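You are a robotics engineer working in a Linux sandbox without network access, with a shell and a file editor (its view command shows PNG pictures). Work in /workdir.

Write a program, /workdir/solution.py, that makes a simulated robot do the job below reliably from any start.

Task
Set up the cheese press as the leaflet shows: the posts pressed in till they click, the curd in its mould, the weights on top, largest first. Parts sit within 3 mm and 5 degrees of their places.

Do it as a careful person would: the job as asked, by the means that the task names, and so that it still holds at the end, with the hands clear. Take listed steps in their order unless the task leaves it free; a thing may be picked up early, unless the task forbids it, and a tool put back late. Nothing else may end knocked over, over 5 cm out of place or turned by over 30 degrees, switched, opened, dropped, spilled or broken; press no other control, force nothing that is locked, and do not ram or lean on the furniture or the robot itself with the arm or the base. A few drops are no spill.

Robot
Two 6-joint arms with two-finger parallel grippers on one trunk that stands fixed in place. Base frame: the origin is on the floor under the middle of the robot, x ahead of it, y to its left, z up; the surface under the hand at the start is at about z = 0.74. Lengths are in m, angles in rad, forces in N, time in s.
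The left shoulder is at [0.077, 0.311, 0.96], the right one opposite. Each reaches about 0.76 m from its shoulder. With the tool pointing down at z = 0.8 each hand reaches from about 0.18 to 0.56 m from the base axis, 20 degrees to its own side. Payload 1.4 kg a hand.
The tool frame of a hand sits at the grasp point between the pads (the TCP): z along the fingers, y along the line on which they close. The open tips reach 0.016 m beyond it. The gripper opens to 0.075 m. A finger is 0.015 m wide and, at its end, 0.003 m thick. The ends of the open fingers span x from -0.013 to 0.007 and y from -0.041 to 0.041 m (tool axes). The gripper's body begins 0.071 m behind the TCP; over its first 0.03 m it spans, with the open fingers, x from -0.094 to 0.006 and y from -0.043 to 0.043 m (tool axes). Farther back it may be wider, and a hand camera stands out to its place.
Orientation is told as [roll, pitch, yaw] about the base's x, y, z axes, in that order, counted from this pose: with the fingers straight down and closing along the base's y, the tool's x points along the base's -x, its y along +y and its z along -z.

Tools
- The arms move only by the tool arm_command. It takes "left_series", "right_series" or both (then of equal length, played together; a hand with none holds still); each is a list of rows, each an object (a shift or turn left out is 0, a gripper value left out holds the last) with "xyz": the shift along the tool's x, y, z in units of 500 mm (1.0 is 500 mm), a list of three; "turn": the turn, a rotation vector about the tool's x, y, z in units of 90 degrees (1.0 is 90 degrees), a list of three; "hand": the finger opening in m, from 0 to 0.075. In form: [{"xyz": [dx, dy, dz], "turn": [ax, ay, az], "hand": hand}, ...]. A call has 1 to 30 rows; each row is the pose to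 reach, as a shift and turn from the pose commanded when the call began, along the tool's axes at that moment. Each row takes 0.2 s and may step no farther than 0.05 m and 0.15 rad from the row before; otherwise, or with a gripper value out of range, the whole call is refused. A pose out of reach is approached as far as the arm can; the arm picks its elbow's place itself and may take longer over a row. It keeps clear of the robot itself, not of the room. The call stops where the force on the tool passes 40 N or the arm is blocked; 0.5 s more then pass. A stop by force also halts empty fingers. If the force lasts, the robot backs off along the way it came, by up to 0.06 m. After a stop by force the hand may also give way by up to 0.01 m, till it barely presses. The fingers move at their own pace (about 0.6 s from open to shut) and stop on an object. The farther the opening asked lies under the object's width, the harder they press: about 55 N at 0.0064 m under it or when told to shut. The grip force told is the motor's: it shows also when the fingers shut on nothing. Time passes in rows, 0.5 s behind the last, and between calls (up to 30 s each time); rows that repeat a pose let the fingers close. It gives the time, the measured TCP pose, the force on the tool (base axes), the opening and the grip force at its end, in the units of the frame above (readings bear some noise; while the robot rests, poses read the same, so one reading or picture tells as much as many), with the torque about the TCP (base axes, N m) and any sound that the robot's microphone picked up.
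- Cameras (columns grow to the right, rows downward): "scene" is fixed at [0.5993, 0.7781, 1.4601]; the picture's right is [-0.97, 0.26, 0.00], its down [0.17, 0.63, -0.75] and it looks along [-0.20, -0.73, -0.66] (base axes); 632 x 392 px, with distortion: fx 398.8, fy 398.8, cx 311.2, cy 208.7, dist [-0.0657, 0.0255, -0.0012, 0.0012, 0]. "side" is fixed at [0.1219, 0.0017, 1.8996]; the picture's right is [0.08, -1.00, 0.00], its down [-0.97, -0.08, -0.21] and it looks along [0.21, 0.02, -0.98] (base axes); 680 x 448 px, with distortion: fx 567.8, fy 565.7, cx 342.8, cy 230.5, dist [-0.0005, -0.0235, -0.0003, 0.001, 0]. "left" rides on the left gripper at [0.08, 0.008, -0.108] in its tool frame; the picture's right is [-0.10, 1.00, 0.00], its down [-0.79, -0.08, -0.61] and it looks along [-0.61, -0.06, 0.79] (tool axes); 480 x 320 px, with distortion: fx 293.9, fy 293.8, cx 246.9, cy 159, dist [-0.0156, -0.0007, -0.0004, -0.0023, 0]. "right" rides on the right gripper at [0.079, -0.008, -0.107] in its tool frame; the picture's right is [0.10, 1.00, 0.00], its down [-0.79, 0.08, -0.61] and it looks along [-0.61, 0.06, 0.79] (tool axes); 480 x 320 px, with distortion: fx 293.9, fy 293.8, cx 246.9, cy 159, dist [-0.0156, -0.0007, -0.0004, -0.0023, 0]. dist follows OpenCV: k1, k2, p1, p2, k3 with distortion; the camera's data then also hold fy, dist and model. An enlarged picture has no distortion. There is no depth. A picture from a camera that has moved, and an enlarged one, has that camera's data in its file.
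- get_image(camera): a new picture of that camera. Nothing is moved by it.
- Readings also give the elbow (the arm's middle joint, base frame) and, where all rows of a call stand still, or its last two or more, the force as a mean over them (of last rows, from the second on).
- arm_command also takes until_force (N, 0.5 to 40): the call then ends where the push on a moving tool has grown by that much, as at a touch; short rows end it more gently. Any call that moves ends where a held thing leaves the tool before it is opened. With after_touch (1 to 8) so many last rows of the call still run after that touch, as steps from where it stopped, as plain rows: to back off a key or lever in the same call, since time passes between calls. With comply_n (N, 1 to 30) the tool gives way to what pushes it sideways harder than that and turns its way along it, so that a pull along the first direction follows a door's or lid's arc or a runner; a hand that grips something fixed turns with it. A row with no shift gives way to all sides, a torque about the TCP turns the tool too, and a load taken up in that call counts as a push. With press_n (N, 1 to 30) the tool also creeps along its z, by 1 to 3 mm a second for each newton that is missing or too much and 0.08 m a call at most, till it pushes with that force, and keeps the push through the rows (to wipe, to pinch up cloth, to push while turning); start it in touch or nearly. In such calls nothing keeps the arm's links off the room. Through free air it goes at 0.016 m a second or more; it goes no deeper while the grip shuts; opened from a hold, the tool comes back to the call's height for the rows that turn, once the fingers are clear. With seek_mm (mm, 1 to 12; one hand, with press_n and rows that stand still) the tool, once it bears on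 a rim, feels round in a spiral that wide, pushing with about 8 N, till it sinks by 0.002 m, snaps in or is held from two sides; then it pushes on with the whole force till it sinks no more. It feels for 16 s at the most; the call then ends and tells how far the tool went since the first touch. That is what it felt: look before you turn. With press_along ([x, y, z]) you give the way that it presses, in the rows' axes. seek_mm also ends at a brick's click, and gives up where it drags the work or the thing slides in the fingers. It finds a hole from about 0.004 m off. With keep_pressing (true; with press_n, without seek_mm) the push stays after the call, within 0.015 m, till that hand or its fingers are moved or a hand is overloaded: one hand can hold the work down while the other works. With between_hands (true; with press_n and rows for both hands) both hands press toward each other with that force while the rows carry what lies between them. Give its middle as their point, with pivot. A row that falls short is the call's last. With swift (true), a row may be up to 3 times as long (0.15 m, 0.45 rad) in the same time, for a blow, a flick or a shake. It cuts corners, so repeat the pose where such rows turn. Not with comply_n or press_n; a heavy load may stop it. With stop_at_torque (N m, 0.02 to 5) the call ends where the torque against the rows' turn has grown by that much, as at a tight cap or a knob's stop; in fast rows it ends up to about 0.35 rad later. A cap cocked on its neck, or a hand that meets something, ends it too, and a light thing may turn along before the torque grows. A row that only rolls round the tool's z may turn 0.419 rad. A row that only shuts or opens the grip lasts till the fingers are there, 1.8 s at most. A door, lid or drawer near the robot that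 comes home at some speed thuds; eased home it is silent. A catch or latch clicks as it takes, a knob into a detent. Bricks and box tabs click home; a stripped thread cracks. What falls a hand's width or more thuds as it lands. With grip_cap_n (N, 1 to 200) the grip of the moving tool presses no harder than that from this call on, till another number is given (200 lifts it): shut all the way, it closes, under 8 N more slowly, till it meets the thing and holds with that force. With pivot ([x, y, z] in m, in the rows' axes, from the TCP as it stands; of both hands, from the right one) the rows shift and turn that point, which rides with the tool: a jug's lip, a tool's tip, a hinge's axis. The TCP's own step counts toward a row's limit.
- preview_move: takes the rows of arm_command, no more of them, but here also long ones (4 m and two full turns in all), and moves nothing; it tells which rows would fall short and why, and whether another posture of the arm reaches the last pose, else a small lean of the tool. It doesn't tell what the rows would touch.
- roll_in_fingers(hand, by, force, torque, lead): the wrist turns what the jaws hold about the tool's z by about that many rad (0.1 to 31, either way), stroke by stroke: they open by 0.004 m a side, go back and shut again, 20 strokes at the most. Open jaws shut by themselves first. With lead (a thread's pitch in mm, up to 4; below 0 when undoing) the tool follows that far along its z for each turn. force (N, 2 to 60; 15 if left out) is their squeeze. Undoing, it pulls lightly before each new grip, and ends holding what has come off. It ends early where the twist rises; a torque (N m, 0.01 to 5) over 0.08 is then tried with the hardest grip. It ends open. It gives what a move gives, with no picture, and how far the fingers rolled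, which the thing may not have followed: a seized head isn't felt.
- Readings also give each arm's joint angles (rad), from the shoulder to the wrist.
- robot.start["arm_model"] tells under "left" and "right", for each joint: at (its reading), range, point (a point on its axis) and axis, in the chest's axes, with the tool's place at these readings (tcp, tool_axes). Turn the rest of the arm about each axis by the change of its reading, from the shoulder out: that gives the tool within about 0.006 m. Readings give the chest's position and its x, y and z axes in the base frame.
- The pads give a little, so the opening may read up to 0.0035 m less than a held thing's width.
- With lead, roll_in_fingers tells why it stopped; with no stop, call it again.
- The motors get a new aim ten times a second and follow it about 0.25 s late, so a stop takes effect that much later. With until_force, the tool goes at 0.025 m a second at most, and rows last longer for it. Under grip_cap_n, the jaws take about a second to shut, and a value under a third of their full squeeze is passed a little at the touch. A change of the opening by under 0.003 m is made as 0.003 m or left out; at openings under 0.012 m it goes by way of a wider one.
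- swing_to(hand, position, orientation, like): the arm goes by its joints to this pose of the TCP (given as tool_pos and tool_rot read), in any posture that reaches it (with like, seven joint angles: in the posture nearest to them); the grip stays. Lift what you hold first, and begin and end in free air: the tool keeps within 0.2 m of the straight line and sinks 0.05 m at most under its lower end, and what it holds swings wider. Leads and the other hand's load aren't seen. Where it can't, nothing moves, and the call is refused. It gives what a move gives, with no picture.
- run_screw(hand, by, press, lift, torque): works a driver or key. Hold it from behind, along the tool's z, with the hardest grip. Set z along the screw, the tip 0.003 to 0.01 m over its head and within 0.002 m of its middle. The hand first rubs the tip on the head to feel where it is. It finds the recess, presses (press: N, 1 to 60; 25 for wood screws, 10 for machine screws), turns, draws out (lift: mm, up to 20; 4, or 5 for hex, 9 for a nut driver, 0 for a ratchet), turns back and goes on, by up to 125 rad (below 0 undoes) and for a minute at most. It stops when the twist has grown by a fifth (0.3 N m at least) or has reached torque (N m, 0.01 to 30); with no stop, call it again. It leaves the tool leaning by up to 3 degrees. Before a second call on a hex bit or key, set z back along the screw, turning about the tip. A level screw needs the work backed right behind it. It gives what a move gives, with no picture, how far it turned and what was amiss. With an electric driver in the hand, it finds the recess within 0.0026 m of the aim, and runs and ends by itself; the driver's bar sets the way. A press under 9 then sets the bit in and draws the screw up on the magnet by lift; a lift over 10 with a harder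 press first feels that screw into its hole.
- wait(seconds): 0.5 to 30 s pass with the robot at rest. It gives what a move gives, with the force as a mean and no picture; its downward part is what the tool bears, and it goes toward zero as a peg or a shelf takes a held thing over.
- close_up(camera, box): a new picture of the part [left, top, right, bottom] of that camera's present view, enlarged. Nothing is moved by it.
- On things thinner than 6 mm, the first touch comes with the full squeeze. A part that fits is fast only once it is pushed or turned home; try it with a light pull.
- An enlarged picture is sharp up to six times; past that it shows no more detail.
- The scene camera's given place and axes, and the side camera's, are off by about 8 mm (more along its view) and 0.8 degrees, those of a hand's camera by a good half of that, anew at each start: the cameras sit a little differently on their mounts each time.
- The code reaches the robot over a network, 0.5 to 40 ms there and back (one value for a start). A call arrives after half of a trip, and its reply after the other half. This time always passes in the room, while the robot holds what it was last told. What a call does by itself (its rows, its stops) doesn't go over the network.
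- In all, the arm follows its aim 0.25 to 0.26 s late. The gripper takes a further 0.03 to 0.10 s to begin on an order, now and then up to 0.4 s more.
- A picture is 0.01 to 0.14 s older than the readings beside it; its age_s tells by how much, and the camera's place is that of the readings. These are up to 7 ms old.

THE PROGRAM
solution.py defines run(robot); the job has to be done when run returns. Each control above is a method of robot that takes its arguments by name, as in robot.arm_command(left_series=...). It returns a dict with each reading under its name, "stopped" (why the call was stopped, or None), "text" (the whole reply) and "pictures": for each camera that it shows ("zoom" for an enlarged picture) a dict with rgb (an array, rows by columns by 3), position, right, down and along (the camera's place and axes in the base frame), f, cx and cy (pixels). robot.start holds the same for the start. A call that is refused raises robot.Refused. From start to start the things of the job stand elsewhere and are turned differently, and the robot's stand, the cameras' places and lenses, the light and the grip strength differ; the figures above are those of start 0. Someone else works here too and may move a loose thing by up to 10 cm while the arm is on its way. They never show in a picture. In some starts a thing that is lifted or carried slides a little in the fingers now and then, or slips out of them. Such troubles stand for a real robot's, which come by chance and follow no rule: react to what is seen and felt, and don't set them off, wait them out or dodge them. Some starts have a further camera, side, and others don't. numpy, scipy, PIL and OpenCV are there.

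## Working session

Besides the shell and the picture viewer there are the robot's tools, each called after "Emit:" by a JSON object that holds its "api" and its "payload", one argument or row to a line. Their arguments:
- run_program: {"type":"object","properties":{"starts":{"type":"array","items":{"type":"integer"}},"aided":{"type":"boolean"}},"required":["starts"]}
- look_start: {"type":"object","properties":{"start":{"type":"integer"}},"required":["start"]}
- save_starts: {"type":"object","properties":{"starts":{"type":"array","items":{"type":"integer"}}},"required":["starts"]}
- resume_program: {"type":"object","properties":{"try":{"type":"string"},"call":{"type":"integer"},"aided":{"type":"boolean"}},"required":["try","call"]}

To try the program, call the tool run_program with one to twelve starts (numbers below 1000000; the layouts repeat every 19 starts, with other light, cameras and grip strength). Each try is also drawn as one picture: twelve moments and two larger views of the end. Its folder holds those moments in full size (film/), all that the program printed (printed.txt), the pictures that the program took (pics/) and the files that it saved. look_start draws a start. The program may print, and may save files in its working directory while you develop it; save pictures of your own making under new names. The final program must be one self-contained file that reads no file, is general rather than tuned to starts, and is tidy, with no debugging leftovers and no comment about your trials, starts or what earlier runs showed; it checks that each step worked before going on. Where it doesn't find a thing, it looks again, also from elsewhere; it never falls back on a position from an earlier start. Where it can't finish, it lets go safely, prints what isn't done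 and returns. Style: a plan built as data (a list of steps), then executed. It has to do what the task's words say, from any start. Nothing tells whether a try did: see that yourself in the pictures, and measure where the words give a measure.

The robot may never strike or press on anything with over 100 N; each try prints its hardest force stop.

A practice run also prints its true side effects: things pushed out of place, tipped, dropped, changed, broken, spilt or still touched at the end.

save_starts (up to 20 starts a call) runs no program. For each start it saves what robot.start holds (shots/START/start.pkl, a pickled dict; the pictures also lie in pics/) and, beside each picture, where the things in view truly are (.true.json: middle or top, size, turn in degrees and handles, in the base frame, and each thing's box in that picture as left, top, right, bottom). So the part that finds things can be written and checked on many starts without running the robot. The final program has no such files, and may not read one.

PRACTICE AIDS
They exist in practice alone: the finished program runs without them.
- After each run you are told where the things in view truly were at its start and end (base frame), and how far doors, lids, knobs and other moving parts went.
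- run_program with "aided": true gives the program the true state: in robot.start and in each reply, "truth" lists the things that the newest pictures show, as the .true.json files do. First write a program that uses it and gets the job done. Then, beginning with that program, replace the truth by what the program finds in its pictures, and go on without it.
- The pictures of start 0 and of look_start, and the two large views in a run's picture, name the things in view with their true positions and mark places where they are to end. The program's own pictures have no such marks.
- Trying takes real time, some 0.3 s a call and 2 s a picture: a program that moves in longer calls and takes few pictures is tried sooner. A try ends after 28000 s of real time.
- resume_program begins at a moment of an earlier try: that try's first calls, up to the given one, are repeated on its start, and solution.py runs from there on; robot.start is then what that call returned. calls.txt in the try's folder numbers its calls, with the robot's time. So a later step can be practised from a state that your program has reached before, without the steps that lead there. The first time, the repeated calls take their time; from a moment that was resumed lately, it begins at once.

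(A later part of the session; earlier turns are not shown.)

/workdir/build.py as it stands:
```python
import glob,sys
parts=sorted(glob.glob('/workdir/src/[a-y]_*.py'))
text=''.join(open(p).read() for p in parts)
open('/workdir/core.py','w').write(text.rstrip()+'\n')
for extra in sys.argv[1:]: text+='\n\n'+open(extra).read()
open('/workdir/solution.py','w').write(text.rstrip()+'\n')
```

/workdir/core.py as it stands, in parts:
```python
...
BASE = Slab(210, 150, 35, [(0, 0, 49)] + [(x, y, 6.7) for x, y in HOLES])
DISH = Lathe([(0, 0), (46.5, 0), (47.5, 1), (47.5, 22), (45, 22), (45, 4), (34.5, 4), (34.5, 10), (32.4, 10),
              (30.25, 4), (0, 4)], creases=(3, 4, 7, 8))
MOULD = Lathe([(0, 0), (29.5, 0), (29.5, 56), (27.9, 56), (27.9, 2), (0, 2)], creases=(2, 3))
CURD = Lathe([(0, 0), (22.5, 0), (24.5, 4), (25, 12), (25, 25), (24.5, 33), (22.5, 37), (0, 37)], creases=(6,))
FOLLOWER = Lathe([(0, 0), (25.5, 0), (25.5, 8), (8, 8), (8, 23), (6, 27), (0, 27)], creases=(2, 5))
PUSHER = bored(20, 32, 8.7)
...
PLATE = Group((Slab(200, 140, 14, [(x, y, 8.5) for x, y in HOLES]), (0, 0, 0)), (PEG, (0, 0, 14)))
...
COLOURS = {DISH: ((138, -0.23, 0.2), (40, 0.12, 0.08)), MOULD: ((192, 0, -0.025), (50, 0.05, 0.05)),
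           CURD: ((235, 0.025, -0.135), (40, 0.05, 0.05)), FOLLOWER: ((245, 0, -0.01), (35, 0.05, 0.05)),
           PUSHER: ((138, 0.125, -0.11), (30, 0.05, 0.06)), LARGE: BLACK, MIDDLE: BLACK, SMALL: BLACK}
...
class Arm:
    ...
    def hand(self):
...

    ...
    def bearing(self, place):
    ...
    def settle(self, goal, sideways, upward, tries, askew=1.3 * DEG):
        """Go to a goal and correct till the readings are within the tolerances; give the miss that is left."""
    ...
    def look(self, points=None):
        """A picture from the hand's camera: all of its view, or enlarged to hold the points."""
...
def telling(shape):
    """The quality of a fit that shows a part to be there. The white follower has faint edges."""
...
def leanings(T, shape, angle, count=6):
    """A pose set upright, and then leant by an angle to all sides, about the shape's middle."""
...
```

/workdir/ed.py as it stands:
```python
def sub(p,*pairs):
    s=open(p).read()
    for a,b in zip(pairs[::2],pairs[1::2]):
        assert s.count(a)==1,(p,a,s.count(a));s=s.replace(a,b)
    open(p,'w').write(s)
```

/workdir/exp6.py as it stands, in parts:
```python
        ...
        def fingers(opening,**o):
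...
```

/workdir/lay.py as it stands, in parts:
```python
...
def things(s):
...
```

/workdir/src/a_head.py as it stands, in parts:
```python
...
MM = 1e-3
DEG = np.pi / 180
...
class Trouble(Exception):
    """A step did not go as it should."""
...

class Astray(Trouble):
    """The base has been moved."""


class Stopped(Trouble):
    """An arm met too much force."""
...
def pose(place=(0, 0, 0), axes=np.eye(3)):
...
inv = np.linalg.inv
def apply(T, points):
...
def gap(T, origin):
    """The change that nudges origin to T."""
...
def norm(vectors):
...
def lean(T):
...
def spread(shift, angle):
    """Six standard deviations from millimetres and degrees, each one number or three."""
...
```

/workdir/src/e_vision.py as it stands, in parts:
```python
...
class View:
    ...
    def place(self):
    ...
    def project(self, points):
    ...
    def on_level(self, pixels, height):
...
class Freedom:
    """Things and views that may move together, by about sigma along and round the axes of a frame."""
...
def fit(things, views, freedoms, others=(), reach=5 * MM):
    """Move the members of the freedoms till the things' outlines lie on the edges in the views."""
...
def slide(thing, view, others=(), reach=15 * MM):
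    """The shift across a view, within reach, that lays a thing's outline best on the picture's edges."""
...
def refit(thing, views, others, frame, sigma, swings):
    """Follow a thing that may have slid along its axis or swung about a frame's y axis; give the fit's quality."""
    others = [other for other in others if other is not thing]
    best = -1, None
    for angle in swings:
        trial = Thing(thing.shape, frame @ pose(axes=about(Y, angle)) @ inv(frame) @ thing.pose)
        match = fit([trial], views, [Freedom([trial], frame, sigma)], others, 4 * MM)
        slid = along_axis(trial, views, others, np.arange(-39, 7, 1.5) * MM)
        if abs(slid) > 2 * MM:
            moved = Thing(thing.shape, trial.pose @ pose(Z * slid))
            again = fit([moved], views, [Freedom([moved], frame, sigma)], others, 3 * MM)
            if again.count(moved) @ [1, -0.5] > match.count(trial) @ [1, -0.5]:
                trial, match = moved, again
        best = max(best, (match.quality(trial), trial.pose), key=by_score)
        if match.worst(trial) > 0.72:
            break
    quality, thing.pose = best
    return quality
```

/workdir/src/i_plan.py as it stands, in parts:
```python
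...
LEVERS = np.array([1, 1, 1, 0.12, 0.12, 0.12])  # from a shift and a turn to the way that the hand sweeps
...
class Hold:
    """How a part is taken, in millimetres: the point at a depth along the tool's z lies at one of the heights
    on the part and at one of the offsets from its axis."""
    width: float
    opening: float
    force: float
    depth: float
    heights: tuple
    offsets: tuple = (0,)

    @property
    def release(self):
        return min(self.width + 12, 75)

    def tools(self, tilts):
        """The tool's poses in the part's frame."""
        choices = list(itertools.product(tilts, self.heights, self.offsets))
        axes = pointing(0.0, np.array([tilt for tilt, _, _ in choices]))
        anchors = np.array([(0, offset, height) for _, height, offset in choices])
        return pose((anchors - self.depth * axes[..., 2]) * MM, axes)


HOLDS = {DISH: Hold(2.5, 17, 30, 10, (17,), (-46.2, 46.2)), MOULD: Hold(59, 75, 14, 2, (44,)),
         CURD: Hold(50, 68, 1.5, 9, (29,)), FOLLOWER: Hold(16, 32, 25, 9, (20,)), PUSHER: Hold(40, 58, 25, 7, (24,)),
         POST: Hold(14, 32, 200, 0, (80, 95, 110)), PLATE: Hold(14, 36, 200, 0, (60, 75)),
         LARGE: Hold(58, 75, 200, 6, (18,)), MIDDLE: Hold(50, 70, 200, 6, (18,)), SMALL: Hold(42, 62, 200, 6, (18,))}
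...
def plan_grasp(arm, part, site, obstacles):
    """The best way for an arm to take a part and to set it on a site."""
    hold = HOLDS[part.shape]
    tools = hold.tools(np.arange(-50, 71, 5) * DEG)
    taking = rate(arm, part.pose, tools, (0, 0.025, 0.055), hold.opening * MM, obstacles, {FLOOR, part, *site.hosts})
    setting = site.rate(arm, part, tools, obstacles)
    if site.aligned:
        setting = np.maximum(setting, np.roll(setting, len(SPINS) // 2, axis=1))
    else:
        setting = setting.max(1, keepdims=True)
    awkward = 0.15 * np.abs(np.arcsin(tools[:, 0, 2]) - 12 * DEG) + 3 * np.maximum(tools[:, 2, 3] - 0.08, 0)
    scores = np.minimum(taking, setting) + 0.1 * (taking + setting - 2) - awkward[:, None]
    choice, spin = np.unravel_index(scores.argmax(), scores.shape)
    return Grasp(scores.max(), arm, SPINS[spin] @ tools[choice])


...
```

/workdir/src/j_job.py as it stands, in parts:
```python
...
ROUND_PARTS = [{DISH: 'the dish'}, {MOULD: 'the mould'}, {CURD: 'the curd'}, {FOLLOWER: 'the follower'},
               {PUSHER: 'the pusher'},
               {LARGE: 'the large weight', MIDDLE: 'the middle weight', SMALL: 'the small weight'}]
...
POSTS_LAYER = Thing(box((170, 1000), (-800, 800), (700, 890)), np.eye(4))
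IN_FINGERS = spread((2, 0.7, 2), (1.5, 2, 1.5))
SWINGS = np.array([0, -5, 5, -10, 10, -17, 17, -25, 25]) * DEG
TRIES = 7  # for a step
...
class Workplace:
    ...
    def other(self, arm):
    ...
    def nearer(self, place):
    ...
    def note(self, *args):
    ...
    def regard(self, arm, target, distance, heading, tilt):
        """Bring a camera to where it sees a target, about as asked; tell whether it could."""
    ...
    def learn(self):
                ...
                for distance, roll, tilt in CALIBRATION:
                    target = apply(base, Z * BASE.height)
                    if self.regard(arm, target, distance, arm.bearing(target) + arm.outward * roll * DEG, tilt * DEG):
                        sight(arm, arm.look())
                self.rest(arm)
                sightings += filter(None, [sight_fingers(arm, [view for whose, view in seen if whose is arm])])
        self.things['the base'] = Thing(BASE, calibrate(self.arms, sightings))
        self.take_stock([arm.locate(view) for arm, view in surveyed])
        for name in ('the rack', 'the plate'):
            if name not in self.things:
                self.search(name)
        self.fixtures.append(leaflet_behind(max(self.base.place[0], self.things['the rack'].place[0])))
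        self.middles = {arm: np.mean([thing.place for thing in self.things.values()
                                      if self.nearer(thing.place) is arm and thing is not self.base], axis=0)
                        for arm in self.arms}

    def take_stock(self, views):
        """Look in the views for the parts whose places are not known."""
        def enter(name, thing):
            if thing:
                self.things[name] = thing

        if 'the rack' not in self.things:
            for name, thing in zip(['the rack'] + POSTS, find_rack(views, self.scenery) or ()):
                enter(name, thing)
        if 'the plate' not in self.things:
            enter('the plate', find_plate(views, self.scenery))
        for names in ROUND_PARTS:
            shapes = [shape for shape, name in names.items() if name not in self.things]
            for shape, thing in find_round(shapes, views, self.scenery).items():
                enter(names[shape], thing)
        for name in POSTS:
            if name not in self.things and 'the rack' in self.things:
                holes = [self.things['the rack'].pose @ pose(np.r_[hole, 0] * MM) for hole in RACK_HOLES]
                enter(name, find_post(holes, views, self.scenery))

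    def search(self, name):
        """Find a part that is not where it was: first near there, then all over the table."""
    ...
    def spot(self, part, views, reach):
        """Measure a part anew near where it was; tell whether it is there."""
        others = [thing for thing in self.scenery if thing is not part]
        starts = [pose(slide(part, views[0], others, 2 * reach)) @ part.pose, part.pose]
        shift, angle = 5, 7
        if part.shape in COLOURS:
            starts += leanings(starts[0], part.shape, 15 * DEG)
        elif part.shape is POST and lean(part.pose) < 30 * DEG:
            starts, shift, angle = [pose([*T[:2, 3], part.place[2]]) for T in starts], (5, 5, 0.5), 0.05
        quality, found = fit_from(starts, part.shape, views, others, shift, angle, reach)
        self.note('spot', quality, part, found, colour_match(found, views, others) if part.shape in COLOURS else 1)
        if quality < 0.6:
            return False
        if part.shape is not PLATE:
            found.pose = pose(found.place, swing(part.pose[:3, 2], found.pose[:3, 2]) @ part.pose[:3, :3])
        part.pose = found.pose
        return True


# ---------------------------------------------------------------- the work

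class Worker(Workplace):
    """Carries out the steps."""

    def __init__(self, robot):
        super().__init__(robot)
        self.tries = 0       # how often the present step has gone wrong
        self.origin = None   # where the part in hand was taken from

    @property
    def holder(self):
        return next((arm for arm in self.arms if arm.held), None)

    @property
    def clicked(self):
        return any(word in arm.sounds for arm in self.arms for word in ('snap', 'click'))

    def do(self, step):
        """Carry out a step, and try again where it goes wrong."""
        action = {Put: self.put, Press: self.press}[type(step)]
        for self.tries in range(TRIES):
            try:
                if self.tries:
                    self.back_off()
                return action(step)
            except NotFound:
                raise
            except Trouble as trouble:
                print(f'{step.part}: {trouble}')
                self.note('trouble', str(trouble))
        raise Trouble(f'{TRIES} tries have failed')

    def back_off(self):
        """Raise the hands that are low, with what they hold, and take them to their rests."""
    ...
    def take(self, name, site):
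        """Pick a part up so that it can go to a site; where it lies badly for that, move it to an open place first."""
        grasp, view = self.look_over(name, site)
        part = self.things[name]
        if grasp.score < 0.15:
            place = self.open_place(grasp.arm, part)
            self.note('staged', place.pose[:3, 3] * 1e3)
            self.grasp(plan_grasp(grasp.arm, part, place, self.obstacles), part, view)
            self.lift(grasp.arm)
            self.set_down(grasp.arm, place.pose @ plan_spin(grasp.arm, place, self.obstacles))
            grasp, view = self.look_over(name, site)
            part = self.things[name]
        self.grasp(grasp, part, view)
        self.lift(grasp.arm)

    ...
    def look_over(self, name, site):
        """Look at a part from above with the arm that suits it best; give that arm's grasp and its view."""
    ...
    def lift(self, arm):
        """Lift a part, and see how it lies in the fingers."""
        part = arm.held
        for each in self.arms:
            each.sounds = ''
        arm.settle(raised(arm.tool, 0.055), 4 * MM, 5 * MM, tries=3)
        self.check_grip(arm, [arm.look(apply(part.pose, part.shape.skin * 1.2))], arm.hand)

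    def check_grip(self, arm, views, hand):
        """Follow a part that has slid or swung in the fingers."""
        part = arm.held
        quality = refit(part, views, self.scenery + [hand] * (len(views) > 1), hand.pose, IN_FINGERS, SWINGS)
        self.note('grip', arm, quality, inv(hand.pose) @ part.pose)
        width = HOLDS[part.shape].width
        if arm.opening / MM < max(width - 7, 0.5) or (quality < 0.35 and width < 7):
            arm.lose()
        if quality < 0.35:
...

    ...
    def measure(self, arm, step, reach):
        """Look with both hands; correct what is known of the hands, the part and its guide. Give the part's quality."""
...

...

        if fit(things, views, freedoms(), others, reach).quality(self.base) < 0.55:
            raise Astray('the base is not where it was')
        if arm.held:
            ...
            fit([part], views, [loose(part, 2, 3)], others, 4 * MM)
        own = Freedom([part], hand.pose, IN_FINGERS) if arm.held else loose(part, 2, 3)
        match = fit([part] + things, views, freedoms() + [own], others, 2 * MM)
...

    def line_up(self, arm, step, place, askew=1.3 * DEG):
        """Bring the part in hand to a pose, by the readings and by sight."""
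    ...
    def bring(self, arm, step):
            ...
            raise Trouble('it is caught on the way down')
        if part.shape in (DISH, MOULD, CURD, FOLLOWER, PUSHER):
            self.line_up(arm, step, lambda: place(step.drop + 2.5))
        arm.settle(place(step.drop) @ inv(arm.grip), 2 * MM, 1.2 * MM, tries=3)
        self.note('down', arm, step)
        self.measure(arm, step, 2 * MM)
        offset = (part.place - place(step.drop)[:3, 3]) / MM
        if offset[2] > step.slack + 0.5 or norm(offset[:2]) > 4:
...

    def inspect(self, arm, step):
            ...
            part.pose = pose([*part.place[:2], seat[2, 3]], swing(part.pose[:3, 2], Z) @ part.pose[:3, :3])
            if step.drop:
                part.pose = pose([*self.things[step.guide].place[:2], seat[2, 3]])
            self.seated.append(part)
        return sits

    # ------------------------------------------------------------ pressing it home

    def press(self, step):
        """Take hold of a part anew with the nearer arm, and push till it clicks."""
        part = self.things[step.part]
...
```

```bash
cd /workdir && python - <<'EOF'
from ed import sub
sub('src/a_head.py','''class Astray(Trouble):
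    """The base has been moved."""


''','')
sub('src/e_vision.py',"best = max(best, (match.quality(trial), trial.pose), key=by_score)","best = max(best, (match.quality(trial) - 0.06 * bool(angle), trial.pose), key=by_score)")
sub('src/i_plan.py','''    offsets: tuple = (0,)

    @property
    def release(self):
        return min(self.width + 12, 75)
''','''    offsets: tuple = (0,)
    uneven: bool = False  # its outline does not tell how it is tilted

    @property
    def release(self):
        return min(self.width + 12, 75)

    @property
    def play(self):
        """How far the part may be from where it is thought to be in the fingers."""
        return spread((2, 0.7, 2), 0.03 if self.uneven else (1.5, 2, 1.5))
''','''         CURD: Hold(50, 68, 1.5, 9, (29,)), FOLLOWER: Hold(16, 32, 25, 9, (20,)), PUSHER: Hold(40, 58, 25, 7, (24,)),
''','''         CURD: Hold(50, 68, 1.5, 9, (29,), uneven=True),
         FOLLOWER: Hold(16, 32, 25, 9, (20,)), PUSHER: Hold(40, 58, 25, 7, (24,)),
''')
sub('src/j_job.py','IN_FINGERS = spread((2, 0.7, 2), (1.5, 2, 1.5))\n','',
'''        for name in ('the rack', 'the plate'):
            if name not in self.things:
                self.search(name)
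''','''        if 'the rack' not in self.things:
            self.search('the rack')
        for name in ['the plate'] + [name for names in ROUND_PARTS for name in names.values()]:
            if name not in self.things:
                with suppress(NotFound):
                    self.search(name)
''','''        if quality < 0.6:
            return False
        if part.shape is not PLATE:
''','''        if quality < telling(part.shape):
            return False
        if part.shape in COLOURS and lean(found.pose) < 4 * DEG:
            found.pose = leanings(found.pose, part.shape, 0)[0]
        if part.shape is not PLATE:
''','''        part.pose = found.pose
        return True
''','''        part.pose = found.pose
        return True

    def check_base(self, arm):
        """Follow the base, and what is on it, if it has been pushed aside."""
        base, press, top = self.base, [self.base] + self.seated, apply(self.base.pose, Z * BASE.height)
        arm.drift = np.eye(4)
        if not self.regard(arm, top, 0.34, arm.bearing(top), 25 * DEG):
            return
        view, told = arm.look(), [thing.pose for thing in press]
        shift = view.on_level(view.project([top + slide(base, view, self.scenery, 40 * MM)]), top[2])[0] - top
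        for thing in press:
            thing.pose = pose(shift) @ thing.pose
        freedoms = [Freedom(press, base.pose, spread((20, 20, 0.01), (0.01, 0.01, 5))),
                    Freedom([view], view.pose, spread(1.5, 0.2))]
        quality = fit([base], [view], freedoms, self.scenery, 8 * MM).quality(base)
        self.note('base', quality, gap(base.pose, told[0]) * 1e3)
        if quality > 0.65 and norm(gap(base.pose, told[0]) * LEVERS) > 4 * MM:
            self.other(arm).drift = np.eye(4)
        else:
            for thing, was in zip(press, told):
                thing.pose = was
''','''                if self.tries:
                    self.back_off()
''','''                if self.tries:
                    self.back_off()
                    self.check_base(self.other(self.holder) if self.holder else self.nearer(self.base.place))
''','''        """Pick a part up so that it can go to a site; where it lies badly for that, move it to an open place first."""
        grasp, view = self.look_over(name, site)
        part = self.things[name]
        if grasp.score < 0.15:
''','''        """Pick a part up so that it can go to a site; where it lies badly for that, move it to an open place first."""
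        grasp, view = self.look_over(name, site)
        part = self.things[name]
        if grasp.score < 0.15 or (HOLDS[part.shape].uneven and lean(part.pose) > DEG):
''','''        quality = refit(part, views, self.scenery + [hand] * (len(views) > 1), hand.pose, IN_FINGERS, SWINGS)
        self.note('grip', arm, quality, inv(hand.pose) @ part.pose)
        width = HOLDS[part.shape].width
        if arm.opening / MM < max(width - 7, 0.5) or (quality < 0.35 and width < 7):
''','''        hold = HOLDS[part.shape]
        quality = refit(part, views, self.scenery + [hand] * (len(views) > 1), hand.pose, hold.play, SWINGS)
        self.note('grip', arm, quality, inv(hand.pose) @ part.pose)
        if arm.opening / MM < max(hold.width - 7, 0.5) or (quality < 0.35 and hold.width < 7):
''',"raise Astray('the base is not where it was')","raise Trouble('the base is not where it was')",
"Freedom([part], hand.pose, IN_FINGERS) if","Freedom([part], hand.pose, HOLDS[part.shape].play) if",
'''        if part.shape in (DISH, MOULD, CURD, FOLLOWER, PUSHER):
            self.line_up(arm, step, lambda: place(step.drop + 2.5))
        arm.settle(place(step.drop) @ inv(arm.grip), 2 * MM, 1.2 * MM, tries=3)
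        self.note('down', arm, step)
        self.measure(arm, step, 2 * MM)
''','''        if step.drop:
            self.line_up(arm, step, lambda: place(step.drop), askew=0.35 * DEG)
        else:
            if part.shape in (DISH, MOULD, FOLLOWER, PUSHER):
                self.line_up(arm, step, lambda: place(2.5))
            arm.settle(place(0) @ inv(arm.grip), 2 * MM, 1.2 * MM, tries=3)
            self.note('down', arm, step)
            self.measure(arm, step, 2 * MM)
''')
sub('src/j_job.py','''        part = arm.held
        hold = HOLDS[part.shape]
        quality = refit''','''        part, hold = arm.held, HOLDS[arm.held.shape]
        quality = refit''')
EOF
cat /tmp/bash_jobs.1000/b3c85bd9e404/stdout
```

```text
008_start38 t 44 [];008_start40 t 45 [];008_start42 t 51 [];008_start48 t 47 [];011_start57 t 52 [];011_start59 t 46 [];011_start60 t 44 [];011_start61 t 49 [];011_start62 t 41 [];011_start63 t 47 [];017_start77 t 51 [];017_start79 t 49 [];017_start82 t 47 [];017_start83 t 54 [];017_start85 t 46 [];017_start86 t 35 [];017_start87 t 40 [];017_start90 t 34 [];017_start91 t 40 [];017_start92 t 44 [];017_start93 t 40 [];017_start94 t 41 [];020_start91 t 47 [];020_start93 t 48 [];020_start94 t 47 [];
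```

```bash
cd /workdir && python build.py devlog.py && python -c "import core" && cp -r src old/src_022
```

```text
(no output)
```

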